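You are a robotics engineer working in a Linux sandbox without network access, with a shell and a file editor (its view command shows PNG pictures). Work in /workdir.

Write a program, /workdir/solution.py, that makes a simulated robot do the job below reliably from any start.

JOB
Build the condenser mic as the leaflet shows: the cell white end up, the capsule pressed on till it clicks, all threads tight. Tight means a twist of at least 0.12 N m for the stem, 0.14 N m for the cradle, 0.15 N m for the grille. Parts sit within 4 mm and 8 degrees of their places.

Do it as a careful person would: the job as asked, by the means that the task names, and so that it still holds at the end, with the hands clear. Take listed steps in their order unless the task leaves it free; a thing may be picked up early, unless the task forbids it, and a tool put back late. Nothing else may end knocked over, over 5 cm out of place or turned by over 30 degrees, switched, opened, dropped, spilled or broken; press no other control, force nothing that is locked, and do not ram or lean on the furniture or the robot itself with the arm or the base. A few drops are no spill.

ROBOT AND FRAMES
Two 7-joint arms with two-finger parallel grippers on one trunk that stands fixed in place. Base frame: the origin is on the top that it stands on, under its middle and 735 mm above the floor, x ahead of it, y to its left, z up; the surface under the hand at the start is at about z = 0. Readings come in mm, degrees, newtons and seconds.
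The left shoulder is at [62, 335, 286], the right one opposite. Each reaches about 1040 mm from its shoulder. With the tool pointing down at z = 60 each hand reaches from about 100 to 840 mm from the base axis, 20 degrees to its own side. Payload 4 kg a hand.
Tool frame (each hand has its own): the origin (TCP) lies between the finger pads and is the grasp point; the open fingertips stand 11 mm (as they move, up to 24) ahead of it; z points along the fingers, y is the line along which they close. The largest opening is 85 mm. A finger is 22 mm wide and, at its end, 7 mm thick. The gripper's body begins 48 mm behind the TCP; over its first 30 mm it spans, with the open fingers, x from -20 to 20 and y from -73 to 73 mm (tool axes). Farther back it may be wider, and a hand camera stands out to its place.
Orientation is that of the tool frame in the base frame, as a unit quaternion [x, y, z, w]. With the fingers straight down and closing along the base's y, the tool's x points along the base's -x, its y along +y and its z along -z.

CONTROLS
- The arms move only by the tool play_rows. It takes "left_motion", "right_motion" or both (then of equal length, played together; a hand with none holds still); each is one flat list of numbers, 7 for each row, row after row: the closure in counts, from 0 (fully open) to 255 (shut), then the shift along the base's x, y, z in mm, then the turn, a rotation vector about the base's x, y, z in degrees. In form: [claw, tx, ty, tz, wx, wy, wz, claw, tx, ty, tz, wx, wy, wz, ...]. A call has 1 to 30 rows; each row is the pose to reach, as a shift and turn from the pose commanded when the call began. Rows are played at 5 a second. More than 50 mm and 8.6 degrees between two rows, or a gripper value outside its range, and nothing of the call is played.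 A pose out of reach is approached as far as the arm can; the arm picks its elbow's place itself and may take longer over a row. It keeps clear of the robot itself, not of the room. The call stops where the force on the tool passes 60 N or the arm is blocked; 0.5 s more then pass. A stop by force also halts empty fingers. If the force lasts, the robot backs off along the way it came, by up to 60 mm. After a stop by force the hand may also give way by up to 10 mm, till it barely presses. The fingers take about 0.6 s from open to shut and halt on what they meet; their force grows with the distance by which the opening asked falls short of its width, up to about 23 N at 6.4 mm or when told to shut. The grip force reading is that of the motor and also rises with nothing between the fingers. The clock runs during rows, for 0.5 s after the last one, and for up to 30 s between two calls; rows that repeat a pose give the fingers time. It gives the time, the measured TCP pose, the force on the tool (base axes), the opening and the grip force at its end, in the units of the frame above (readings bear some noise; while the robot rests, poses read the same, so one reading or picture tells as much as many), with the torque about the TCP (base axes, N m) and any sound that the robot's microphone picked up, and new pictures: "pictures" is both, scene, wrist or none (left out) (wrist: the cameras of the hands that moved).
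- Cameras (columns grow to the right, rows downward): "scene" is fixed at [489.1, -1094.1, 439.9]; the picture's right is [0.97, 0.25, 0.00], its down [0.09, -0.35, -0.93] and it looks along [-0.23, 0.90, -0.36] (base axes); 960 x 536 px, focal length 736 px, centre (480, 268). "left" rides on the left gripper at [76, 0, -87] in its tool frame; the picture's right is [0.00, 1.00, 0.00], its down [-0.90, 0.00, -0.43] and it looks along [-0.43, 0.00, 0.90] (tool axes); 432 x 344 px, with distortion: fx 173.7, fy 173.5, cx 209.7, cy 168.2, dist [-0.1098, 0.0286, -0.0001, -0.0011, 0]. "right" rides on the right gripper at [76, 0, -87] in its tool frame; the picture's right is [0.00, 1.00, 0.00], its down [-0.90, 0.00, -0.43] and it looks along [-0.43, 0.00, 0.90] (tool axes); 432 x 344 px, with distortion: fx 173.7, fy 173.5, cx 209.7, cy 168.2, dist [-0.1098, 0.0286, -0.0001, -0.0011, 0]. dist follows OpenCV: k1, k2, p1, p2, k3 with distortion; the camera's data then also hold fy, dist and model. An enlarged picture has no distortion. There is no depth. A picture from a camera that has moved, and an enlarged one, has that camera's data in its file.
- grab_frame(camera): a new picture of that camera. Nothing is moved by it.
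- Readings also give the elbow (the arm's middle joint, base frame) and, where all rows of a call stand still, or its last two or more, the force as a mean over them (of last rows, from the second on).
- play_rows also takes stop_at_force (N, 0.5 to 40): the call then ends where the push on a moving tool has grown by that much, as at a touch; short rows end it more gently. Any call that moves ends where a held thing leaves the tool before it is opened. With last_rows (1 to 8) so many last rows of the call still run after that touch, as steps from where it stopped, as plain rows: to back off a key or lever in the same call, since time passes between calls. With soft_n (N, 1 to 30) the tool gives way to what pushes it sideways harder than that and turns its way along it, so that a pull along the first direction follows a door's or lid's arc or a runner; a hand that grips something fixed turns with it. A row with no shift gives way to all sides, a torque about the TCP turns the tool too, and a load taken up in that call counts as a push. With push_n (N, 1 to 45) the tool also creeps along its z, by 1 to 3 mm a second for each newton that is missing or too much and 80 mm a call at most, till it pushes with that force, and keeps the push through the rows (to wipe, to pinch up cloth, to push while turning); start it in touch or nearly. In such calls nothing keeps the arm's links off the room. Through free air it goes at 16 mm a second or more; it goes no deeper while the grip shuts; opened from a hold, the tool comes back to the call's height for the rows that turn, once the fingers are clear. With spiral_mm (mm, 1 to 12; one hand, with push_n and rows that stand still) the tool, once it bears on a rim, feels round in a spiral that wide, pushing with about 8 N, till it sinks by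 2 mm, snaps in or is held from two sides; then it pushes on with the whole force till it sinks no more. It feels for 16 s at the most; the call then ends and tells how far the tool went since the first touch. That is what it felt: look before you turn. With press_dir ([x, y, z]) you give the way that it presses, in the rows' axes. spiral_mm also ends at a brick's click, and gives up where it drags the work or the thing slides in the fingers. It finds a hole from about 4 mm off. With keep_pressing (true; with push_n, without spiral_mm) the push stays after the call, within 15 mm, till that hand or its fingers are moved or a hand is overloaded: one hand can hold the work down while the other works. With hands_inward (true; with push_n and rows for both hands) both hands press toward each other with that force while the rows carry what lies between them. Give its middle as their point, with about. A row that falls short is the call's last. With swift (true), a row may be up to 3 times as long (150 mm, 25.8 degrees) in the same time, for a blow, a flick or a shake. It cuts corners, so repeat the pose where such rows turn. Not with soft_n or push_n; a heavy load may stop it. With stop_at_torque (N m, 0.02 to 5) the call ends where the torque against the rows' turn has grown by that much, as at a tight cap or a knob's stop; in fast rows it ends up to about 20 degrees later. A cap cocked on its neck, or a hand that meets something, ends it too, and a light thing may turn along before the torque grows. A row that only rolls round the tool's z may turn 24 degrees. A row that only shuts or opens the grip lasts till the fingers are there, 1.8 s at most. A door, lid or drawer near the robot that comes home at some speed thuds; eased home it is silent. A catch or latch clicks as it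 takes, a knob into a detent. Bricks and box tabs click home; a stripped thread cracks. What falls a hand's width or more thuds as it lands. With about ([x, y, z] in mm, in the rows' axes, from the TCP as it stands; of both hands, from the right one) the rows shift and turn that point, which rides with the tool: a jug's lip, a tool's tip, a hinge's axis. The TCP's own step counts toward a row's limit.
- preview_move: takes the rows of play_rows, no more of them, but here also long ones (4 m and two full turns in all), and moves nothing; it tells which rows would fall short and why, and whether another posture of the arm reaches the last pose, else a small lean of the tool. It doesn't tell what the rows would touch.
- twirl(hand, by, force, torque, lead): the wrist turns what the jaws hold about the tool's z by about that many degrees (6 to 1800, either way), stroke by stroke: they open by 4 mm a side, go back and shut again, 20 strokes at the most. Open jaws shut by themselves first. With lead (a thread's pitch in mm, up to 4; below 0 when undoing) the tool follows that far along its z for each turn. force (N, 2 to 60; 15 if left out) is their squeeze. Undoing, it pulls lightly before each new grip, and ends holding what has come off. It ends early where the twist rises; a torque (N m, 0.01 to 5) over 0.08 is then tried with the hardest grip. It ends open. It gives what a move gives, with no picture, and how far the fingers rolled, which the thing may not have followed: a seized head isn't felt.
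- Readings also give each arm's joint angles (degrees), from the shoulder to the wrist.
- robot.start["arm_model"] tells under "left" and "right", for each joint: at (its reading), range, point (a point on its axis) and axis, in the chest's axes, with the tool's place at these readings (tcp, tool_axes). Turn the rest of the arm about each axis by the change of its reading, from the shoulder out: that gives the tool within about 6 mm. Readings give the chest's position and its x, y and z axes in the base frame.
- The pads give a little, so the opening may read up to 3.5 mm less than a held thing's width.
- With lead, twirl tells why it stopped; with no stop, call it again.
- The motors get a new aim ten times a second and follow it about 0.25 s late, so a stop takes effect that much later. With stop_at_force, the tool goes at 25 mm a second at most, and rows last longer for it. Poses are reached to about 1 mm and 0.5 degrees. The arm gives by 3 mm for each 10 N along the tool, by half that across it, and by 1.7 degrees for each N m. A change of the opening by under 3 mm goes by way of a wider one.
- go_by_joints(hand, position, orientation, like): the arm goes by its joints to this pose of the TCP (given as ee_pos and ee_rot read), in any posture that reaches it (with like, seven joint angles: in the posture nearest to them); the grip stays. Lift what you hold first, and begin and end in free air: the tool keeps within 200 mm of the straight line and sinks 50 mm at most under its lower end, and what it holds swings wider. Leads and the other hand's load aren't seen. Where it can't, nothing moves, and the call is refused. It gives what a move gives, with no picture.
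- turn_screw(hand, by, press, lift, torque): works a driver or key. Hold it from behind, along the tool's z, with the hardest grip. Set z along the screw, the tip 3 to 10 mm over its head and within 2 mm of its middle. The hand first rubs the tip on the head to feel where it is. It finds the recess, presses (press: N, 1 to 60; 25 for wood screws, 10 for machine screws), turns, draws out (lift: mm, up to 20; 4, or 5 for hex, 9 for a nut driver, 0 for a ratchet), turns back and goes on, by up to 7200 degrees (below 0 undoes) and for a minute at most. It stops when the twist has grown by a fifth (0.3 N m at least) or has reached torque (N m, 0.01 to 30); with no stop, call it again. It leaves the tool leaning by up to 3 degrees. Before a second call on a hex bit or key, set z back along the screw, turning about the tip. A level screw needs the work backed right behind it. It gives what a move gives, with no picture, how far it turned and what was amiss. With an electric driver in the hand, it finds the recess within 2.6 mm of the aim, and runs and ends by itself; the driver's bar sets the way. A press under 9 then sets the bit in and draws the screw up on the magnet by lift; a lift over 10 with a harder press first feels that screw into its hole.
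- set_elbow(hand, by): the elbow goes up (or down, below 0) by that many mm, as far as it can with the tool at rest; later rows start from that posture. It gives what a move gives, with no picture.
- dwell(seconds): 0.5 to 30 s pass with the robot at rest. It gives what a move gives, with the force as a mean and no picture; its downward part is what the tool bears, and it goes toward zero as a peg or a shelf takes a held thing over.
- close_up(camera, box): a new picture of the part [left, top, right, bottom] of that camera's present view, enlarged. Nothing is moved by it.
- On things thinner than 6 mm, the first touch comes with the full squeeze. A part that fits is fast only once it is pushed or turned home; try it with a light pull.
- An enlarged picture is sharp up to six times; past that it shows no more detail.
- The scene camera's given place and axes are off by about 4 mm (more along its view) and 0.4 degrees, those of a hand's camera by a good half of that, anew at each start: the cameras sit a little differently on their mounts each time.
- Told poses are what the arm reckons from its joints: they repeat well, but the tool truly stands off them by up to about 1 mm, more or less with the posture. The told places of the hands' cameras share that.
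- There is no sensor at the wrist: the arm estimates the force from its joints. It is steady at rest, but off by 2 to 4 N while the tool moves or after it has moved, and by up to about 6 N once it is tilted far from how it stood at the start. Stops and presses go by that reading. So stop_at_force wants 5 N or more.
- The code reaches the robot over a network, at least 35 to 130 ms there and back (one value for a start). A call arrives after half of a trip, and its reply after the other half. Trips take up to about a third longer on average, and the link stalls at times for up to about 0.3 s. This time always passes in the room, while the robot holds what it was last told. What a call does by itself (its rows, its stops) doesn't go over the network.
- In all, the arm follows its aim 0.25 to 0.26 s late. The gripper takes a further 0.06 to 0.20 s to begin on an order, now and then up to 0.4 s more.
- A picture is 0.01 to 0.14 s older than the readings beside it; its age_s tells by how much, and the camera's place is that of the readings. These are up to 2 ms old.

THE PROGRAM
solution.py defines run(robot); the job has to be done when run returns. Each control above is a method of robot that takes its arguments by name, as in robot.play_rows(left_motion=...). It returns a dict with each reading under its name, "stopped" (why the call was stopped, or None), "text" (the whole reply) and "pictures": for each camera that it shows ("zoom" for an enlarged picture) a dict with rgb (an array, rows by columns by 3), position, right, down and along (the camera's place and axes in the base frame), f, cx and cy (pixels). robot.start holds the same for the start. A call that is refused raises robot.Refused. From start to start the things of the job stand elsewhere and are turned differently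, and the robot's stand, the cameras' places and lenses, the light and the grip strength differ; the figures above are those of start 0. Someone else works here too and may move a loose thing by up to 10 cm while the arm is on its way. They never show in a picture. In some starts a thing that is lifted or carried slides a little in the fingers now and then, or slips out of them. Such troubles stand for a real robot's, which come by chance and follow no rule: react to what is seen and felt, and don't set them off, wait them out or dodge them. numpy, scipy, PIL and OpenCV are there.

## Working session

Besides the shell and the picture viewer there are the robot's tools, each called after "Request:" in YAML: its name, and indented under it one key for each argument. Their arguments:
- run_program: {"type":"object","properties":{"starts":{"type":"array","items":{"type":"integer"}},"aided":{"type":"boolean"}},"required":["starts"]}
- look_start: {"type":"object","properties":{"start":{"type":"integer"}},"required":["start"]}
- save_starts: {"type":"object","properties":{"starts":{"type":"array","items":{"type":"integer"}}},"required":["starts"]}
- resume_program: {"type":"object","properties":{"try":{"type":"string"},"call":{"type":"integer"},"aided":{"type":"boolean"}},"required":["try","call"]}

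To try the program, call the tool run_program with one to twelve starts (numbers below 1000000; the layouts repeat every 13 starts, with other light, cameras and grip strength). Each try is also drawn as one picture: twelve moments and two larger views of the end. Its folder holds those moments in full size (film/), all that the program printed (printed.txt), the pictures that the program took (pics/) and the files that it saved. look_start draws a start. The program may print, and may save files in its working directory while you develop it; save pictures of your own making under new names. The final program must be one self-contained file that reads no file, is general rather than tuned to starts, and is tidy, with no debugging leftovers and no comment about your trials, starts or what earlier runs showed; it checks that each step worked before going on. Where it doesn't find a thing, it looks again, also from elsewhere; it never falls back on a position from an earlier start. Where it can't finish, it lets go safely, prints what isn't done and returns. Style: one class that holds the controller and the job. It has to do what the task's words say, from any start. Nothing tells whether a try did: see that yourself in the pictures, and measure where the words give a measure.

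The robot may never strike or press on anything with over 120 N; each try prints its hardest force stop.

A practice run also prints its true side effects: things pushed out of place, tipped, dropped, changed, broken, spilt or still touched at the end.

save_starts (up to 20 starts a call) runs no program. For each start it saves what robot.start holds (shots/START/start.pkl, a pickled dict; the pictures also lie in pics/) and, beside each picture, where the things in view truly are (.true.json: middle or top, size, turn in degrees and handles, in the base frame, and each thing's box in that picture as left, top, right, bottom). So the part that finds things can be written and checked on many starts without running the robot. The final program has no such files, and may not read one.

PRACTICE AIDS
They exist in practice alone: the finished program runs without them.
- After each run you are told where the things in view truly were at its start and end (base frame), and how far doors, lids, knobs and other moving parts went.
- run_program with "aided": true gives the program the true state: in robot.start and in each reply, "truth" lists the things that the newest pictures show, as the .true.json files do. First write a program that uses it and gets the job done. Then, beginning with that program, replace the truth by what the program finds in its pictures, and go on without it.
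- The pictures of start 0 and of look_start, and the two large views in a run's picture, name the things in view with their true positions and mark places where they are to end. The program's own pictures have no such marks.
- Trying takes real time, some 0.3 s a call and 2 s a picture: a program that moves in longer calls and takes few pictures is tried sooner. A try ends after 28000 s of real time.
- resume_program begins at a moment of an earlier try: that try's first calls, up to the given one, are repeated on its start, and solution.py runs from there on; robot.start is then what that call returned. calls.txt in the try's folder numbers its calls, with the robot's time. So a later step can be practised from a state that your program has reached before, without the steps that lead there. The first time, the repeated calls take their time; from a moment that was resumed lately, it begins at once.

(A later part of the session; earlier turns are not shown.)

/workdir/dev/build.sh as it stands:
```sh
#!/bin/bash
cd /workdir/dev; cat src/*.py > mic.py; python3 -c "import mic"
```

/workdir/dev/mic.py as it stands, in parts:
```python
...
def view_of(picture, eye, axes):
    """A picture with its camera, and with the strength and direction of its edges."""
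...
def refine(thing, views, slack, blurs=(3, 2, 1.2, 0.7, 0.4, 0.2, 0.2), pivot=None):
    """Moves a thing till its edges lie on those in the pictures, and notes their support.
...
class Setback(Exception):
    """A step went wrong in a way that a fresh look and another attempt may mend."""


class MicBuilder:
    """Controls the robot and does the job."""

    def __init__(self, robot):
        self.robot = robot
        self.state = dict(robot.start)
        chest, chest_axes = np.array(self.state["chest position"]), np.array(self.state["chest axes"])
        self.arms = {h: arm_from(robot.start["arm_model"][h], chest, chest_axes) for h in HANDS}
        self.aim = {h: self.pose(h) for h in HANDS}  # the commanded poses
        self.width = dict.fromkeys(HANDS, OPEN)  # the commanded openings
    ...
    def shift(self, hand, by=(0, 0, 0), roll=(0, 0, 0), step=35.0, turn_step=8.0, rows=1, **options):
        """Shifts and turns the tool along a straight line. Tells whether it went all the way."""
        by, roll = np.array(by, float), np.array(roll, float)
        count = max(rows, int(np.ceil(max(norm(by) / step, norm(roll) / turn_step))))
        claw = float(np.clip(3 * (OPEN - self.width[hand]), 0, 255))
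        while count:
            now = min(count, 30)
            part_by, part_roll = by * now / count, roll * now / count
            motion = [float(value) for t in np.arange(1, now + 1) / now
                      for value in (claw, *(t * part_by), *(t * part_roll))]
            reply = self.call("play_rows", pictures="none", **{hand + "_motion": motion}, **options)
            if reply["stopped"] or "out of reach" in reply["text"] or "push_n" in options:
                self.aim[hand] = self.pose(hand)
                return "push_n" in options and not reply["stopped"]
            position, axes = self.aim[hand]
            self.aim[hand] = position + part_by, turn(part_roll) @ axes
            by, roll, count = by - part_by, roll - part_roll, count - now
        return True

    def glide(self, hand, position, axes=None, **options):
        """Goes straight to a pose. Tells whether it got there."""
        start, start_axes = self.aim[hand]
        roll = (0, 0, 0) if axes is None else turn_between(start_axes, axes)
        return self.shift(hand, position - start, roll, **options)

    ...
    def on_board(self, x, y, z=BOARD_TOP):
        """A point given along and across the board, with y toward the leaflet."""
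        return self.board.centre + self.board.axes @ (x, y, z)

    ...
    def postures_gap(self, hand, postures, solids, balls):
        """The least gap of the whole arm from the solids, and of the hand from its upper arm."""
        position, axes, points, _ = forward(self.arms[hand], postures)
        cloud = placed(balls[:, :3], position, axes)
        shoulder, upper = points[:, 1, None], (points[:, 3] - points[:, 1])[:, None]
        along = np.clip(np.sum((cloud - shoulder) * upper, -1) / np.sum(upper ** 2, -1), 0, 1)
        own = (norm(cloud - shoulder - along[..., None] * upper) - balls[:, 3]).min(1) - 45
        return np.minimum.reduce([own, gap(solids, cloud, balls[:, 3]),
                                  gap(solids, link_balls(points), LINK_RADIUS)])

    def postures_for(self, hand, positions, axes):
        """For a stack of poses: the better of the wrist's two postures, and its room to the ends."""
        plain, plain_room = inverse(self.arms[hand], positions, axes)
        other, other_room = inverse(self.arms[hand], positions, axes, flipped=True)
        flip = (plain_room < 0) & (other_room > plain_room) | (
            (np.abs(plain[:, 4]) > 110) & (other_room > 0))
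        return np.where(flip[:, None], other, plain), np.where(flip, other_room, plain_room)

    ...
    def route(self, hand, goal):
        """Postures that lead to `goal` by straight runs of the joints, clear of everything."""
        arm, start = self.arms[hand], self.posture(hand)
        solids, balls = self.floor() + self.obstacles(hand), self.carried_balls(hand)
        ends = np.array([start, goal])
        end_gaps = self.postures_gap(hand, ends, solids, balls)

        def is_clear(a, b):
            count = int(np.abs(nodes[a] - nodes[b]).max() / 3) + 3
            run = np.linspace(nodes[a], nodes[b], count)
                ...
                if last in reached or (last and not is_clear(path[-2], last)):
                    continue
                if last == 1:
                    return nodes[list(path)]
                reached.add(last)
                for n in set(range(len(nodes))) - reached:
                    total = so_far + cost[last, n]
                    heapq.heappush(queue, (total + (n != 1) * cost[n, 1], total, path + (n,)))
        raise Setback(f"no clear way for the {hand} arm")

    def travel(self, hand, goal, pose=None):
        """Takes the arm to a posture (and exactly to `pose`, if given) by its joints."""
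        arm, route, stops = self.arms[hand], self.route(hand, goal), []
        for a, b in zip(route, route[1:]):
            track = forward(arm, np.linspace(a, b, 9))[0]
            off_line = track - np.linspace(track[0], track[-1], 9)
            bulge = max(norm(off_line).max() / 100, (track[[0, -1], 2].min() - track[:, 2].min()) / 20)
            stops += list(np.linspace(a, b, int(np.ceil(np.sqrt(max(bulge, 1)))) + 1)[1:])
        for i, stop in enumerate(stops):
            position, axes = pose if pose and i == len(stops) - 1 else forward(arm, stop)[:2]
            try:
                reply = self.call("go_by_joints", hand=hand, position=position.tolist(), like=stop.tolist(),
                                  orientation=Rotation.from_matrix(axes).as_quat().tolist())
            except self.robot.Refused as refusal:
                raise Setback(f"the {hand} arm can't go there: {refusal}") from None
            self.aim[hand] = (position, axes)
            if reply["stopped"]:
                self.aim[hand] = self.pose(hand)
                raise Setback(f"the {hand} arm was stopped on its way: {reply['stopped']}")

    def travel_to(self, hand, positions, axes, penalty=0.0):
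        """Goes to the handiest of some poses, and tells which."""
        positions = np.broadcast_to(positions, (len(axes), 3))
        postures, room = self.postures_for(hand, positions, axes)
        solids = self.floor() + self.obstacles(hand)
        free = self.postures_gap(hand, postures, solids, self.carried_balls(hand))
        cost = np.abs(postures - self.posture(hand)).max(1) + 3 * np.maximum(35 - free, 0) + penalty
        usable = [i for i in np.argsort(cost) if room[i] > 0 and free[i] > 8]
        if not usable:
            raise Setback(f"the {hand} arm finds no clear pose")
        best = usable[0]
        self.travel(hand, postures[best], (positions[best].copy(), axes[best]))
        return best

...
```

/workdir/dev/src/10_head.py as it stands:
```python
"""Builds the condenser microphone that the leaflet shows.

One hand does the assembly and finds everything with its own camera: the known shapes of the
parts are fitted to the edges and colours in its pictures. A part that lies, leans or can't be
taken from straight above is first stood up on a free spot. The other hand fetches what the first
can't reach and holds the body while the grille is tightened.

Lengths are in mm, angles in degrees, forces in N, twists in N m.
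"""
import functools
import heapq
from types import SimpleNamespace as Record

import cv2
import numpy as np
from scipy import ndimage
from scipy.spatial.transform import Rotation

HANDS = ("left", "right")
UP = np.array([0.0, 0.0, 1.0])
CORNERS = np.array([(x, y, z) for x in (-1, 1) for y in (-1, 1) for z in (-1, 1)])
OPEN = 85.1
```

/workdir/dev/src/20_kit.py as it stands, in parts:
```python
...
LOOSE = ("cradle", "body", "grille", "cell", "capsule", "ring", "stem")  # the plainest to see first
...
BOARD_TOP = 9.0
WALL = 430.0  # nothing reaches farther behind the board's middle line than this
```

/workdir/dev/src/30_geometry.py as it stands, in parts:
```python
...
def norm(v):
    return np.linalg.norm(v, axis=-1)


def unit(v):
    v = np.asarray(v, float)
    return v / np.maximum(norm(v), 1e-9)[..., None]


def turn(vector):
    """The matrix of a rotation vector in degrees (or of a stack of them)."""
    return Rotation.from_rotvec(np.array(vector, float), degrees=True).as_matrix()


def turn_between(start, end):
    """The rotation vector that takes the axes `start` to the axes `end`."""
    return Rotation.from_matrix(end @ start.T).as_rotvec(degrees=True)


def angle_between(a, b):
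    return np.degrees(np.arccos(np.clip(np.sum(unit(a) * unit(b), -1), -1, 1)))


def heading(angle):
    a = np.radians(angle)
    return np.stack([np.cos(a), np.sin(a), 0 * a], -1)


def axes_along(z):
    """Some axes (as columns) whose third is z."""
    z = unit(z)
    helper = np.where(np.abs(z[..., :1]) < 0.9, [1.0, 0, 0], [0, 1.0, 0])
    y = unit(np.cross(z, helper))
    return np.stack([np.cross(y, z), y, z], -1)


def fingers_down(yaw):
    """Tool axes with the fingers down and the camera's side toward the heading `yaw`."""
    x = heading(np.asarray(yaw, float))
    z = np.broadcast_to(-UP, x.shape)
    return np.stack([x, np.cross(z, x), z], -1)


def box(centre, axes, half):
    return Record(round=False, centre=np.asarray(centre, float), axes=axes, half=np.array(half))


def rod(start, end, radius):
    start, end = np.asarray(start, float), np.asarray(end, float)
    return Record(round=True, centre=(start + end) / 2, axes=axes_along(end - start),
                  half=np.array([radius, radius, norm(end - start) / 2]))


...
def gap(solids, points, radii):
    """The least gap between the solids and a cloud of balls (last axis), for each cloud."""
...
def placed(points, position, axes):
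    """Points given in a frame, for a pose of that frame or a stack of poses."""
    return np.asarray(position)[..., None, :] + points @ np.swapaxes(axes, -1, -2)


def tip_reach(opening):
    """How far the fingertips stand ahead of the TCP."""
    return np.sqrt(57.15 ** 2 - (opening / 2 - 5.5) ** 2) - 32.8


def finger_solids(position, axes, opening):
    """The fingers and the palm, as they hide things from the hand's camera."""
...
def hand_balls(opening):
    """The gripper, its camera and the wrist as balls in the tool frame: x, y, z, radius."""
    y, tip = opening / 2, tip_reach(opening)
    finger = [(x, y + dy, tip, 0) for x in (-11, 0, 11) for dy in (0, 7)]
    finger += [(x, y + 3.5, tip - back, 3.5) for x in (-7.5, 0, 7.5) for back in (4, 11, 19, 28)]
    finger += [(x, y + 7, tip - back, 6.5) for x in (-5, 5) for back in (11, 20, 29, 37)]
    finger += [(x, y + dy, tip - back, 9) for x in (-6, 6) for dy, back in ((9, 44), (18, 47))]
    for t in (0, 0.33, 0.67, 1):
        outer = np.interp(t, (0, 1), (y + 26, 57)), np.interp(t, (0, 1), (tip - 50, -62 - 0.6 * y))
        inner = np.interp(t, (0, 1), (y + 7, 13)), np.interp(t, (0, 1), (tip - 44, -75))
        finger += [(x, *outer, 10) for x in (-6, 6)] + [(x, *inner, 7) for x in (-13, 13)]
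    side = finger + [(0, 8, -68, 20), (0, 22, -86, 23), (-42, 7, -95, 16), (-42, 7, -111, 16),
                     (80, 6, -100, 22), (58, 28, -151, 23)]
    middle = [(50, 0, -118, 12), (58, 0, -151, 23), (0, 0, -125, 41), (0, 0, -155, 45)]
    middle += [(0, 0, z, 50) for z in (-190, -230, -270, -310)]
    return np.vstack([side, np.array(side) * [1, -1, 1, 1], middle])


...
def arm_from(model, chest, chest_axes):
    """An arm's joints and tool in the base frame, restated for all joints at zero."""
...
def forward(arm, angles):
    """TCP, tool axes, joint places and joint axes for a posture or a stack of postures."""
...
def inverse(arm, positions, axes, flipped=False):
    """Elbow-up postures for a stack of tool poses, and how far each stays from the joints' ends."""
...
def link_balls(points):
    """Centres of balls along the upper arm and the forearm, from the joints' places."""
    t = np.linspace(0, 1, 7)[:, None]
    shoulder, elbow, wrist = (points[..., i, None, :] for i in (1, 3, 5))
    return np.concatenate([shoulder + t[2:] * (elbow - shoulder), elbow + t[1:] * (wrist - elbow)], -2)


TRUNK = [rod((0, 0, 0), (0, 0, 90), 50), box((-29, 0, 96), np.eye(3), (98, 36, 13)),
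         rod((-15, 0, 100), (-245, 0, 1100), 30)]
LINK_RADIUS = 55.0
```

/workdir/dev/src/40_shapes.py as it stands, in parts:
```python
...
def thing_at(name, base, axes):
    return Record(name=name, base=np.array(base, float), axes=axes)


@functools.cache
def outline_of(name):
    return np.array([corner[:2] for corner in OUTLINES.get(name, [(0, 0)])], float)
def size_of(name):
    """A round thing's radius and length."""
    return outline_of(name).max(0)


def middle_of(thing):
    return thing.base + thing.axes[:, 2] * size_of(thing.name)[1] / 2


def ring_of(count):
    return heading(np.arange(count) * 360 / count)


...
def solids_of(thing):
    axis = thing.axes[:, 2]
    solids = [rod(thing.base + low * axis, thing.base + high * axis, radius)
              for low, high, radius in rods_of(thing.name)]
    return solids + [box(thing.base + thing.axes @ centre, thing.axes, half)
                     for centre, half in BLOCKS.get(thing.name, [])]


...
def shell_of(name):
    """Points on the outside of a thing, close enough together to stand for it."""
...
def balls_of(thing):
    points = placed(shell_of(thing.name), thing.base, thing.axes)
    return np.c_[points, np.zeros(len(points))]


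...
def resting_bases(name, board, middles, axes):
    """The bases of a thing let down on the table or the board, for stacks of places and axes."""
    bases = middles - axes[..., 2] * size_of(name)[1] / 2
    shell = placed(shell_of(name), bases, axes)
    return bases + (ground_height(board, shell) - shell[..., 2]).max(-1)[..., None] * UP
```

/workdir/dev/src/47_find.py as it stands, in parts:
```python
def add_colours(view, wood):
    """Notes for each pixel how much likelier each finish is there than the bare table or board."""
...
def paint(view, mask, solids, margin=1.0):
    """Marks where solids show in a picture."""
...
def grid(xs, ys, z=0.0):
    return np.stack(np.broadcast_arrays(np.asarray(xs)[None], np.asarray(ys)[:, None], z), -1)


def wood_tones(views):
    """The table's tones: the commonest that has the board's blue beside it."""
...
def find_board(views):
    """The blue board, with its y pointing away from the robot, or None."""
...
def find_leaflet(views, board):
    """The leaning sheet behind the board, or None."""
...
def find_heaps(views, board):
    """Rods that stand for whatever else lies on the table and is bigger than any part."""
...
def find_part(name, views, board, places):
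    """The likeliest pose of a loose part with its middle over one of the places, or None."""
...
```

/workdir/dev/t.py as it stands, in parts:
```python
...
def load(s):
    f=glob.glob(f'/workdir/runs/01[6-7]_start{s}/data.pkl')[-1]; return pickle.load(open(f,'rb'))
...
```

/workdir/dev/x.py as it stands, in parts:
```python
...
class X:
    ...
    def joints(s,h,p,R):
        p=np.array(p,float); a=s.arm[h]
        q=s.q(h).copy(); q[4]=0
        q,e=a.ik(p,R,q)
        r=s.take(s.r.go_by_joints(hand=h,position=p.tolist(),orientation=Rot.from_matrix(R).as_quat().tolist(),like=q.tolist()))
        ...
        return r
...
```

```bash
cd /workdir/dev; cat cal3.py; cat ba.py | head -60; ls /workdir/runs; cat /workdir/runs/012_start9/calls.txt | tail -5; python3 - <<'E'
import pickle
s=pickle.load(open('/workdir/shots/0/start.pkl','rb'))
print(s.keys()); print({k:(v if k!='rgb' else v.shape) for k,v in s['pictures']['right'].items()}); print({k:(v if k!='rgb' else v.shape) for k,v in s['pictures']['scene'].items()})
print(s['arm_model']['right']['range'])
E
```

```text
from ba import *
LY={('grille',0):heading(40.),('stem',16):heading(43.)+[0,0,.34],('stem',25):heading(45.),('cell',21):heading(225.),('cell',24):heading(45.)}
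EXTRA={'grille':[(20.8,41.5)],'cradle':[(26,10)]}
for n in sys.argv[1:]:
    C=[c for c in np.unique(outline_of(n),axis=0) if c[0]>0]+EXTRA.get(n,[]); C=np.array(C,float)
    x={'c':C.ravel()}; sig={'c':.7}; obs=[];items=[]
    for s in STARTS:
        D=[d for d in load(s)['data'] if d['tag']=='near_'+n]
        if not D: continue
        d=D[0]; v=cv(d,s); t=true_thing(d['truth'],n,LY.get((n,s)))
        if t is None: continue
        ly=(n,s) in LY
        g=refine(t,[v],[2,2,1,8,8,8] if ly else [1,1,.3,0,0,0])
        if ly: print(n,s,g.base,g.axes[:,2],g.support)
        x[f'p{s}']=np.r_[(g.base if ly else t.base),0,0,0]; sig[f'p{s}']=[1,1,.5,2,2,2] if ly else [.7,.7,.35,0,0,0]
        eye=(v.eye-g.base)@g.axes; P,_=join([circ(r,z,60) for r,z in C]); vis=~is_hidden(n,P,eye)
        def fn(x,s=s,vis=vis,ax=g.axes):
            P,Dd=join([circ(r,z,60) for r,z in x['c'].reshape(-1,2)]); R=turn(x[f'p{s}'][3:])@ax
            return np.zeros(6),P[vis]@R.T+x[f'p{s}'][:3],Dd[vis]@R.T
        obs.append((v,['c',f'p{s}'],fn)); items.append((d['rgb'],obs[-1],vis))
    y,sup=bundle(obs,x,sig,[1,.7,.7,.5,.5,.3,.3,.3,.2,.2,.2,.15,.15,.15])
    S=np.zeros((len(C),2))
    for (a,b,vis),u in zip(items,sup):
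        i=np.repeat(np.arange(len(C)),60)[vis]; np.add.at(S[:,0],i,u); np.add.at(S[:,1],i,1)
    print(n); print(np.c_[C,y['c'].reshape(-1,2),S[:,0]/(S[:,1]+1e-6),S[:,1]])
    show([i[:2] for i in items],y,f'/workdir/pics/c_{n}.png')
"""offline bundle adjustment with free shape parameters"""
from t import *
def circ(r,z,n=48,c=(0,0)):
    g=ring_of(n); return r*g+[c[0],c[1],z],np.cross(UP,g)
def seg(a,b,n=12):
    a,b=np.array(a,float),np.array(b,float); return a+(np.arange(n)[:,None]+1)/(n+1)*(b-a),np.tile(unit(b-a),(n,1))
def rect(c,hx,hy,n=12):
    c=np.array(c,float); K=[c+[-hx,-hy,0],c+[hx,-hy,0],c+[hx,hy,0],c+[-hx,hy,0]]
    return join([seg(K[i],K[(i+1)%4],n) for i in range(4)])
def join(L): return np.vstack([l[0] for l in L]),np.vstack([l[1] for l in L])
def cam(v,mount):
    return Record(eye=v.eye+v.axes@mount[:3],axes=v.axes@turn(mount[3:]),f=v.f,centre=v.centre)
def match(v,c,P,Dir,blur):
    px=project(c,P); tan=unit(project(c,P+.1*Dir)-px); n=tan[:,::-1]*(1,-1)
    sc=v.f/((P-c.eye)@c.axes[:,2]); w=np.maximum(blur*sc,.9); st=np.linspace(-3,3,2*int(np.clip(4*w.max(),8,60))+1)
    te=sample(v.edges,px[:,None]+(w[:,None]*st)[...,None]*n[:,None]); tw=np.stack([n[:,0]**2-n[:,1]**2,2*n[:,0]*n[:,1]],-1)
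    en=np.maximum(np.sum(te*tw[:,None],-1),0); cr=ndimage.maximum_filter1d(en,7,axis=1)
    cl=(en/(cr+1e-6))**4*cr/(cr+1)*np.exp(-st**2/2); off=(cl@st)/(cl.sum(1)+1e-6)*w
    return px+n*off[:,None],n,cl.max(1),w
def bundle(obs,x,sig,blurs,verbose=False):
    """obs: list of (view, keys, fn(x)->(mount,P,Dir)); x dict of arrays; sig dict of prior sigmas (free keys)"""
    keys=[k for k in x if k in sig]; x={k:np.array(v,float) for k,v in x.items()}; x0={k:v.copy() for k,v in x.items()}
    idx={};n=0
    for k in keys: idx[k]=n; n+=x[k].size
    S=np.concatenate([np.broadcast_to(sig[k],x[k].shape).ravel() for k in keys]).astype(float)+1e-6
    for b in blurs:
        H=np.diag(1/S**2); g=-np.concatenate([(x[k]-x0[k]).ravel() for k in keys])/S**2; sup=[]
        for v,ks,fn in obs:
            mo,P,Dir=fn(x); c=cam(v,mo); tgt,nn,sure,w=match(v,c,P,Dir,b); px=project(c,P); r=np.sum((tgt-px)*nn,1); sup.append(sure)
            J=[];I=[]
            for k in ks:
                if k not in idx: continue
                for i in range(x[k].size):
                    x[k][i]+=.01; mo,P2,_=fn(x); mo=np.array(mo); x[k][i]-=.01
                    J.append(np.sum((project(cam(v,mo),P2)-px)*nn,1)/.01); I.append(idx[k]+i)
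            J=np.array(J); W=(sure/w)**2/2; H[np.ix_(I,I)]+=J*W@J.T; g[I]+=1.3*J@(W*r)
        d=np.linalg.solve(H,g)
        for k in keys: x[k]+=d[idx[k]:idx[k]+x[k].size]
        if verbose: print(b,np.mean(np.concatenate(sup)))
    return x,sup
def show(items,x,out,cols=4,k=1):
    ims=[]
    for rgb,(v,ks,fn) in items:
        mo,P,_=fn(x); im=cv2.resize(rgb,None,fx=k,fy=k,interpolation=cv2.INTER_CUBIC)
        for u in (project(cam(v,mo),P)+.5)*k-.5:
            if np.abs(u).max()<5000: cv2.circle(im,tuple(np.round(u*16).astype(int)),12,(255,0,255),-1,cv2.LINE_AA,4)
        ims.append(im)
    sheet(ims,out,cols)
002_start6
003_start9
004_start9
005_start9
006_start9
007_start9
008_start9
009_start9
010_start9
011_start9
012_start9
013_start9
014_start9
015_start8
016_start0
017_start14
017_start15
017_start16
017_start17
017_start18
017_start19
017_start20
017_start21
017_start22
017_start23
017_start24
017_start25
018_start14
018_start18
018_start24
211 485.9 s close_up
212 487.5 s play_rows
213 488.3 s play_rows
214 491.2 s play_rows
215 491.3 s close_up
dict_keys(['stopped', 'text', 'time_s', 'left_ee_pos', 'left_ee_rot', 'left_wrist_force', 'left_torque', 'left_opening', 'left_grasp_force', 'left_joint angles', 'left_elbow', 'right_ee_pos', 'right_ee_rot', 'right_wrist_force', 'right_torque', 'right_opening', 'right_grasp_force', 'right_joint angles', 'right_elbow', 'chest position', 'chest axes', 'pictures', 'arm_model'])
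{'position': array([ 291.8, -473.8,  440.4]), 'right': array([0.0021, 1.    , 0.0018]), 'down': array([ 0.9023, -0.0027,  0.431 ]), 'along': array([ 4.310e-01,  7.000e-04, -9.023e-01]), 'f': 173.7, 'cx': 209.7, 'cy': 168.2, 'fy': 173.5, 'dist': array([-1.098e-01,  2.860e-02, -1.000e-04, -1.100e-03,  0.000e+00]), 'model': 'radial', 'age_s': 0.038, 'rgb': (344, 432, 3)}
{'position': array([  489.1, -1094.1,   439.9]), 'right': array([0.9689, 0.2475, 0.    ]), 'down': array([ 0.0891, -0.3488, -0.933 ]), 'along': array([-0.2309,  0.9039, -0.36  ]), 'f': 736.3, 'cx': 480.0, 'cy': 268.0, 'age_s': 0.033, 'rgb': (536, 960, 3)}
[[-175.0, 175.0], [-126.0, 126.0], [-175.0, 175.0], [2.0, 145.0], [-175.0, 175.0], [-117.0, 117.0], [-175.0, 175.0]]
```

```bash
cd /workdir/dev; cat >> src/20_kit.py <<'E'
LOOKS = {"stem": 0.33, "capsule": 0.3}
E
python3 - <<'E'
def sub(f,a,b):
    s=open(f).read(); assert a in s,(f,a); open(f,'w').write(s.replace(a,b))
sub('src/20_kit.py','LOOKS = {"stem": 0.33, "capsule": 0.3}\n','''# Where the ring and the pop filter are kept on the board: base and turn
HOLDERS = {"ring": ((245, -45, 17), (0, 0, 0)), "filter": ((220, 49, 163), (90, 0, 0))}
FILTER_TIP = np.array([0.0, -154.0, 4.0])
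SOCKET = np.array([0.0, -49.4, 0.0])

# The leaflet's steps: what each part goes on, and how high its lower end stands over the foot's
# underside as it meets that, as it rests on it and in the end.
STEPS = {
    "stem": Record(on="foot", meets=29.4, rests=24, ends=18, pitch=1.5),
    "cradle": Record(on="stem", meets=67, rests=63, ends=58, pitch=1.25),
    "body": Record(on="cradle", meets=94, rests=69, ends=69, pitch=0),
    "cell": Record(on="body", meets=150, rests=111.3, ends=109, pitch=0),
    "capsule": Record(on="body", meets=160, rests=150, ends=150, pitch=0),
    "ring": Record(on="body", meets=150, rests=139, ends=139, pitch=0),
    "grille": Record(on="body", meets=150, rests=146, ends=143, pitch=1.0),
    "filter": Record(on="foot", meets=39.4, rests=19, ends=19, pitch=0),
}
# How a part is gripped: its width, the stretch of its flank that the pads may hold, and how high
# the fingertips stand on it when it is taken from straight above.
GRIPS = {
    "stem": Record(width=18.9, flank=(13, 39.5), tips=16.8),
    "cradle": Record(width=53.8, flank=(0, 36), tips=16.4),
    "body": Record(width=42.1, flank=(0, 69), tips=41),
    "cell": Record(width=14.1, flank=(0, 49), tips=38.7),
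    "capsule": Record(width=25.7, flank=(0, 18), tips=6),
    "ring": Record(width=43.0, flank=(0, 3.5), tips=-0.5),
    "grille": Record(width=42.9, flank=(0, 43), tips=28),
    "filter": Record(width=8.0),
}
PLAY = 12.0  # how much wider than a part the fingers open
HOVER = 90.0  # how far back along the fingers the hand stands for its first close look
LIFT = 50.0
''')
sub('src/10_head.py','OPEN = 85.1\n','''OPEN = 85.1
PICTURE = np.array([432, 344])
CAMERA = Record(offset=(75.7, 0, -87.4), turn=(-20, -20, 88.3))  # as drawn, in the tool frame
''')
sub('src/30_geometry.py','''def heading(angle):''','''def turn_onto(start, end):
    """The matrix of the least turn that takes one direction to another."""
    return turn(unit(np.cross(start, end) + 1e-12) * angle_between(start, end)[..., None])


def heading(angle):''')
sub('src/30_geometry.py','''    return np.vstack([side, np.array(side) * [1, -1, 1, 1], middle])
''','''    balls = np.vstack([side, np.array(side) * [1, -1, 1, 1], middle])
    balls[:, 3] += np.clip(0.07 * (tip - 20 - balls[:, 2]), 0, 8)
    return balls
''')
sub('src/30_geometry.py','''def tip_reach''','''def tool_poses(held, bases, axes):
    """The tool poses that bring a thing given in the tool frame to a pose or a stack of poses."""
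    tool = axes @ held.axes.T
    return bases - tool @ held.base, tool


def tip_reach''')
sub('src/40_shapes.py','''@functools.cache
def outline_of''','''def out_of_frame(thing, position, axes):
    """A thing given in a frame, restated in the frame outside that."""
    return thing_at(thing.name, position + axes @ thing.base, axes @ thing.axes)


def into_frame(thing, position, axes):
    return thing_at(thing.name, (thing.base - position) @ axes, axes.T @ thing.axes)


def end_of(thing):
    """The end of a part that goes in first, and the direction that is to point up."""
    if thing.name == "filter":
        return thing.base + thing.axes @ FILTER_TIP, thing.axes[:, 1]
    return thing.base, thing.axes[:, 2]


@functools.cache
def outline_of''')
E
cat > src/48_grasps.py <<'E'
# ---------------------------------------------------------------------------------------------
# Grasps: stacks of tool poses in a part's frame
# ---------------------------------------------------------------------------------------------
def spun(positions, axes, count):
    """Each pose turned round the z axis in so many steps."""
    spins = turn(np.arange(count)[:, None] * 360 / count * UP)
    return (np.einsum("sij,nj->nsi", spins, positions).reshape(-1, 3),
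            (spins[None] @ axes[:, None]).reshape(-1, 3, 3))


@functools.cache
def top_grasps(name):
    """The grasps from straight above, with which a part is put on."""
    tip = tip_reach(GRIPS[name].width)
    if name == "filter":
        axes = np.array([[[1.0, 0, 0], [0, 0, -1], [0, 1, 0]], [[-1, 0, 0], [0, 0, -1], [0, -1, 0]]])
        return np.array([(0, 13 + tip, 4)] * 2), axes
    return spun(np.array([(GRIPS[name].tips + tip) * UP]), fingers_down([0]), 24)


@functools.cache
def slanted_grasps(name):
    """Grasps across a round part's flank from its +x side: poses, slants and how weak each is."""
    grip, length, found = GRIPS[name], size_of(name)[1], []
    tip, balls = tip_reach(grip.width), hand_balls(grip.width + PLAY)
    flank = np.linspace(*grip.flank, 40)
    itself = solids_of(thing_at(name, (0, 0, 0), np.eye(3)))
    for slant in (0, 15, 30, 45, 60, 75, 90, 105, 120, 135, 150):
        for yaw in (0, 180):
            axes = turn((0, slant, 0)) @ fingers_down(yaw)
            for height in np.interp((0.3, 0.5, 0.7, 0.85), (0, 1), grip.flank):
                for depth in (3, 5, 8, 15):
                    position = height * UP + (depth - tip) * axes[:, 2]
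                    line = (flank[:, None] * UP - position) @ axes
                    on_pad = (np.abs(line[:, 0]) < 10.5) & (np.abs(line[:, 2] - tip + 18.5) < 17.5)
                    contact = on_pad.mean() * np.ptp(flank)
                    if contact > min(10, 0.6 * np.ptp(flank)) and gap(
                            itself, placed(balls[:, :3], position, axes), balls[:, 3]) > 2:
                        weakness = (3 * max(20 - contact, 0) + 4 * max(8 - depth, 0)
                                    + abs(flank[on_pad].mean() - length / 2))
                        found.append((position, axes, slant, weakness))
    return tuple(np.array(column) for column in zip(*found))


E
cat > src/50_motion.py <<'E'
class Setback(Exception):
    """A step went wrong in a way that a fresh look and another attempt may mend."""


class MicBuilder:
    """Controls the robot and does the job."""

    def __init__(self, robot):
        self.robot = robot
        self.state = dict(robot.start)
        chest, chest_axes = np.array(self.state["chest position"]), np.array(self.state["chest axes"])
        self.arms = {h: arm_from(robot.start["arm_model"][h], chest, chest_axes) for h in HANDS}
        self.aim = {h: self.pose(h) for h in HANDS}  # the commanded poses
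        self.width = dict.fromkeys(HANDS, OPEN)  # the commanded openings
        self.load = dict.fromkeys(HANDS)  # what each hand holds, in its tool frame
        self.cameras = {h: thing_at("camera", CAMERA.offset, turn(CAMERA.turn)) for h in HANDS}
        self.wood = {}  # the table's tones in each camera
        self.random = np.random.default_rng(1)
        self.hand = None  # the hand that worked last
        self.board = None
        self.things = {}  # the foot, the leaflet and the parts by name, as last seen
        self.heaps = []  # solids for all else on the table
        self.put_on = []  # the parts that are on the foot
        self.turned = {}  # how far each thread has been run down
        self.done = []
        self.sounds = []

    # -----------------------------------------------------------------------------------------
    # Readings and plain moves
    # -----------------------------------------------------------------------------------------
    def call(self, control, **arguments):
        try:
            reply = getattr(self.robot, control)(**arguments)
        except self.robot.Refused as refusal:
            raise Setback(f"{control} was refused: {refusal}") from None
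        self.state.update(reply)
        self.sounds += [line for line in reply["text"].splitlines() if line.startswith("heard")]
        return reply

    def pose(self, hand):
        return (np.array(self.state[hand + "_ee_pos"]),
                Rotation.from_quat(self.state[hand + "_ee_rot"]).as_matrix())

    def posture(self, hand):
        return np.array(self.state[hand + "_joint angles"])

    def opening(self, hand):
        return self.state[hand + "_opening"]

    def force(self, hand):
        return np.array(self.state[hand + "_wrist_force"])

    def twist(self, hand):
        """The torque that resists a tightening turn."""
        return self.state[hand + "_torque"][2]

    def carried(self, hand):
        """What a hand holds, in the base frame."""
        return out_of_frame(self.load[hand], *self.pose(hand))

    def shift(self, hand, by=(0, 0, 0), roll=(0, 0, 0), step=25.0, turn_step=8.0, rows=1, **options):
        """Shifts and turns the tool along a straight line. Tells whether it went all the way."""
        by, roll = np.array(by, float), np.array(roll, float)
        count = max(rows, int(np.ceil(max(norm(by) / step, norm(roll) / turn_step))))
        claw = float(np.clip(3 * (OPEN - self.width[hand]), 0, 255))
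        while count:
            now = min(count, 30)
            part_by, part_roll = by * now / count, roll * now / count
            motion = [float(value) for t in np.arange(1, now + 1) / now
                      for value in (claw, *(t * part_by), *(t * part_roll))]
            reply = self.call("play_rows", pictures="none", **{hand + "_motion": motion}, **options)
            if reply["stopped"] or "out of reach" in reply["text"] or "push_n" in options:
                self.aim[hand] = self.pose(hand)
                return False
            position, axes = self.aim[hand]
            self.aim[hand] = position + part_by, turn(part_roll) @ axes
            by, roll, count = by - part_by, roll - part_roll, count - now
        return True

    def glide(self, hand, position, axes, **options):
        """Goes straight to a pose. Tells whether it got there."""
        start, start_axes = self.aim[hand]
        return self.shift(hand, position - start, turn_between(start_axes, axes), **options)

    def settle(self, hand, position, axes):
        """Goes to a pose through free air and takes out what the arm lags behind its aim."""
        if not self.glide(hand, position, axes, step=15):
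            raise Setback(f"the {hand} hand was stopped in free air")
        for _ in range(3):
            here, here_axes = self.pose(hand)
            roll = turn_between(here_axes, axes)
            if norm(position - here) < 0.3 and norm(roll) < 0.25:
                break
            self.shift(hand, np.clip(position - here, -2, 2), np.clip(roll, -1, 1))

    def lower(self, hand, by, force=6.0, step=1.5):
        """Goes down gently till the push has grown by `force`. Tells how far it got."""
        start = self.pose(hand)[0][2]
        self.shift(hand, -by * UP, step=step, stop_at_force=force)
        return start - self.pose(hand)[0][2]

    def grip(self, hand, width):
        self.width[hand] = float(np.clip(width, 0, OPEN))
        self.shift(hand)

    def close_on(self, hand, name):
        """Shuts the fingers and checks that the part is between them."""
        self.grip(hand, 0)
        self.shift(hand)
        self.check_grip(hand, name)

    def check_grip(self, hand, name):
        if abs(self.opening(hand) - GRIPS[name].width) > 2.5:
            self.load[hand] = None
            raise Setback(f"the {name} is not between the fingers")

    def let_go(self, hand, name):
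        self.grip(hand, GRIPS[name].width + PLAY)
        self.load[hand] = None

    def back_off(self, hand, by=HOVER):
        self.shift(hand, -by * self.pose(hand)[1][:, 2], step=20)

    # -----------------------------------------------------------------------------------------
    # What is in the way
    # -----------------------------------------------------------------------------------------
    def on_board(self, x, y, z=BOARD_TOP):
        """A point given along and across the board, with y toward the leaflet."""
        return self.board.base + self.board.axes @ (x, y, z)

    def floor(self):
        table = [box((0, 0, -500), np.eye(3), (3000, 3000, 500))]
        return table + (solids_of(self.board)[:1] if self.board else [])

    def arm_solids(self, hand, posture):
        position, axes, points, _ = forward(self.arms[hand], posture)
        upper, fore = unit(points[3] - points[1]), unit(points[5] - points[3])
        return [rod(points[1] - 50 * upper, points[3] + 50 * upper, LINK_RADIUS),
                rod(points[3], points[5] + 50 * fore, LINK_RADIUS),
                rod(points[5], position - 140 * axes[:, 2], LINK_RADIUS),
                box(position + axes @ (22, 0, -72), axes, (78, 75, 98))]

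    def scenery(self, without=()):
        """Solids for the robot's trunk and all that stands on the table."""
        solids = TRUNK + [rod(arm.shoulder * (1, 1, 0), arm.shoulder - 40 * UP, 48)
                          for arm in self.arms.values()]
        solids += self.heaps + (solids_of(self.board)[1:] if self.board else [])
        return solids + [solid for name, thing in self.things.items() if name not in without
                         for solid in solids_of(thing)]

    def obstacles(self, hand, without=(), parked=False):
        """All that an arm must keep clear of, with the other arm where it is or parked."""
        other = OTHER[hand]
        posture = self.parking_posture(other) if parked else self.posture(other)
        solids = self.scenery(without) + self.arm_solids(other, posture)
        if self.board:
            solids.append(box(self.on_board(0, WALL + 500), self.board.axes, (3000, 500, 3000)))
        if self.board and "leaflet" not in self.things:
            solids.append(box(self.on_board(0, 360, 0), self.board.axes, (400, 200, 270)))
        return solids

    def carried_balls(self, hand):
        balls = hand_balls(self.opening(hand))
        return np.vstack([balls, balls_of(self.load[hand])]) if self.load[hand] else balls

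    def postures_gap(self, hand, postures, solids, balls):
        """The least gap of the whole arm from the solids, and of the hand from its upper arm."""
        position, axes, points, _ = forward(self.arms[hand], postures)
        cloud = placed(balls[:, :3], position, axes)
        shoulder, upper = points[:, 1, None], (points[:, 3] - points[:, 1])[:, None]
        along = np.clip(np.sum((cloud - shoulder) * upper, -1) / np.sum(upper ** 2, -1), 0, 1)
        own = (norm(cloud - shoulder - along[..., None] * upper) - balls[:, 3]).min(1) - 48
        return np.minimum.reduce([own, gap(solids, cloud, balls[:, 3]),
                                  gap(solids, link_balls(points), LINK_RADIUS)])

    def postures_for(self, hand, positions, axes):
        """For a stack of poses: the better of the wrist's two postures, and its room to the ends."""
        plain, plain_room = inverse(self.arms[hand], positions, axes)
        other, other_room = inverse(self.arms[hand], positions, axes, flipped=True)
        flip = (plain_room < 0) & (other_room > plain_room) | (
            (np.abs(plain[:, 4]) > 110) & (other_room > 0))
        return np.where(flip[:, None], other, plain), np.where(flip, other_room, plain_room)

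    def hardship(self, hand, positions, axes, width, solids, lift=LIFT):
        """How awkward each grasp pose is to reach along the fingers and to leave upward.

        It is infinite where the arm can't do that or something is in the way.
        """
        tips = hand_balls(width)[:6, :3]
        tips = placed(np.vstack([tips, tips * (1, -1, 1)]), positions, axes)
        cost = np.where(gap(self.floor(), tips, 0) > 1, 0.3 * angle_between(axes[:, :, 2], -UP), np.inf)
        balls, first = hand_balls(min(width + PLAY, OPEN)), np.zeros((len(cost), 7))
        for back, up in ((0, 0), (HOVER, 0), (HOVER / 3, 0), (0, lift)):
            live = np.flatnonzero(cost < np.inf)
            if len(live):
                postures, room = self.postures_for(
                    hand, positions[live] - back * axes[live, :, 2] + up * UP, axes[live])
                if back == up == 0:
                    first[live] = postures
                smooth = (room > 0) & (np.abs(postures - first[live]).max(1) < 50)
                cost[live[~smooth]] = np.inf
                live, postures, room = live[smooth], postures[smooth], room[smooth]
            if len(live):
                free = self.postures_gap(hand, postures, solids, balls)
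                cost[live] += np.where(free > 2.5, 40 / (np.maximum(free, 2.5) - 1) + 20 / (room + 2), np.inf)
                body = balls[balls[:, 2] < -20]
                cost[live[self.postures_gap(hand, postures, self.floor(), body) < 1]] = np.inf
        return cost

    # -----------------------------------------------------------------------------------------
    # Long moves
    # -----------------------------------------------------------------------------------------
    def route(self, hand, goal):
        """Postures that lead to `goal` by straight runs of the joints, clear of everything."""
        arm, start = self.arms[hand], self.posture(hand)
        solids, balls = self.floor() + self.obstacles(hand), self.carried_balls(hand)
        ends = np.array([start, goal])
        end_gaps = self.postures_gap(hand, ends, solids, balls)
        end_places, end_axes = forward(arm, ends)[:2]

        def is_clear(a, b):
            run = np.linspace(nodes[a], nodes[b], int(np.abs(nodes[a] - nodes[b]).max() / 2) + 3)
            away = norm(forward(arm, run)[0][:, None] - end_places)
            wanted = np.minimum(25, (np.minimum(end_gaps - 1.5, 0.7 * end_gaps) + 0.1 * away).min(1))
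            return np.all(self.postures_gap(hand, run, solids, balls) > wanted)

        lifts = np.array([(x, y, z) for x in (-60, 0, 60) for y in (-60, 0, 60) for z in (60, 150, 260)])
        lifted, room = self.postures_for(hand, (end_places[:, None] + lifts).reshape(-1, 3),
                                         np.repeat(end_axes, len(lifts), 0))
        nodes = ends
        for extra in (0, 30, 150):
            blend = self.random.random((extra, 7)) * 0.5 + self.random.choice([0, 0.25, 0.5], (extra, 1))
            more = start + blend * (goal - start) + self.random.normal(size=(extra, 7)) * (12, 12, 0, 18, 5, 18, 0)
            more[:, 1] -= self.random.random(extra) * 25
            more = np.clip(more, arm.limits[:, 0] + 8, arm.limits[:, 1] - 8)
            more = np.vstack([more, lifted[room > 0]]) if extra == 30 else more
            if extra:
                nodes = np.vstack([nodes, more[self.postures_gap(hand, more, solids, balls) > 12]])
            cost = norm(nodes[:, None] - nodes) + 40
            queue, reached = [(cost[0, 1], 0.0, (0,))], set()
            while queue:
                _, so_far, path = heapq.heappop(queue)
                last = path[-1]
                if last in reached or (last and not is_clear(path[-2], last)):
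                    continue
                if last == 1:
                    return nodes[list(path)]
                reached.add(last)
                for n in set(range(len(nodes))) - reached:
                    total = so_far + cost[last, n]
                    heapq.heappush(queue, (total + (n != 1) * 1.5 * cost[n, 1], total, path + (n,)))
        raise Setback(f"no clear way for the {hand} arm")

    def travel(self, hand, goal, pose=None):
        """Takes the arm to a posture (and exactly to `pose`, if given) by its joints."""
        arm, route, stops = self.arms[hand], self.route(hand, goal), []
        for a, b in zip(route, route[1:]):
            track = forward(arm, np.linspace(a, b, 9))[0]
            off_line = track - np.linspace(track[0], track[-1], 9)
            bulge = max(norm(off_line).max() / 100, (track[[0, -1], 2].min() - track[:, 2].min()) / 20)
            stops += list(np.linspace(a, b, int(np.ceil(np.sqrt(max(bulge, 1)))) + 1)[1:])
        for i, stop in enumerate(stops):
            position, axes = pose if pose and i == len(stops) - 1 else forward(arm, stop)[:2]
            reply = self.call("go_by_joints", hand=hand, position=position.tolist(), like=stop.tolist(),
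                              orientation=Rotation.from_matrix(axes).as_quat().tolist())
            self.aim[hand] = self.pose(hand) if reply["stopped"] else (position, axes)
            if reply["stopped"]:
                raise Setback(f"the {hand} arm was stopped on its way: {reply['stopped']}")
            if self.load[hand]:
                self.check_grip(hand, self.load[hand].name)

    def travel_to(self, hand, positions, axes, penalty=0.0):
        """Goes to the handiest of some poses, and tells which."""
        positions = np.broadcast_to(positions, (len(axes), 3))
        postures, room = self.postures_for(hand, positions, axes)
        free = self.postures_gap(hand, postures, self.floor() + self.obstacles(hand), self.carried_balls(hand))
        cost = 0.1 * np.abs(postures - self.posture(hand)).max(1) + np.maximum(30 - free, 0) + penalty
        cost[(room < 0) | (free < 1)] = np.inf
        best = cost.argmin()
        if cost[best] == np.inf:
            raise Setback(f"the {hand} arm finds no clear pose")
        self.travel(hand, postures[best], (positions[best].copy(), axes[best]))
        return best

    def parking_posture(self, hand):
        """The arm stood up, out of the other's way."""
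        arm = self.arms[hand]
        toward = self.board.base - arm.shoulder if self.board else (1, 0)
        posture = np.array([np.degrees(np.arctan2(toward[1], toward[0])), -5, 0, 35, 0, 15, 0]) * arm.signs
        posture[6] = np.clip(self.posture(hand)[6], -100, 100)
        return posture

    def work_with(self, hand):
        """Gives a hand the table to itself."""
        self.hand, other = hand, OTHER[hand]
        if self.pose(other)[0][2] < 1000:
            self.travel(other, self.parking_posture(other))

E
python3 - <<'E'
def sub(f,a,b):
    s=open(f).read(); assert a in s,(f,a); open(f,'w').write(s.replace(a,b))
sub('src/10_head.py','HANDS = ("left", "right")\n','HANDS = ("left", "right")\nOTHER = {"left": "right", "right": "left"}\n')
E
cat > src/60_look.py <<'E'
    # -----------------------------------------------------------------------------------------
    # Looking
    # -----------------------------------------------------------------------------------------
    def pixel_of(self, hand, point):
        """Where a point shows in the hand camera's own, distorted picture."""
        lens, camera = self.robot.start["pictures"][hand], out_of_frame(self.cameras[hand], *self.pose(hand))
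        local = (point - camera.base) @ camera.axes
        slope = local[:2] / max(local[2], 1)
        bend = min(slope @ slope, 3)
        return (lens["cx"], lens["cy"]) + lens["f"] * slope * (1 + lens["dist"][0] * bend + lens["dist"][1] * bend ** 2)

    def snap(self, hand, pixel, zoom, masked=True):
        """An enlarged view from a hand's camera."""
        half = PICTURE / 2 / zoom
        middle = np.clip(pixel, half, PICTURE - half)
        frame = [int(round(side)) for side in (*(middle - half), *(middle + half))]
        picture = self.call("close_up", camera=hand, box=frame)["pictures"]["zoom"]
        camera = out_of_frame(self.cameras[hand], *self.pose(hand))
        view = view_of(picture, camera.base, camera.axes)
        if masked:
            paint(view, view.blind, finger_solids(*self.pose(hand), self.opening(hand)))
        return view

    def look(self, hand, point, reach, behind=()):
        """A view of all within `reach` of a point, blind where the things `behind` may hide it."""
        far = norm(point - out_of_frame(self.cameras[hand], *self.pose(hand)).base)
        view = self.snap(hand, self.pixel_of(hand, point), np.clip(0.9 * far / reach, 1.3, 6))
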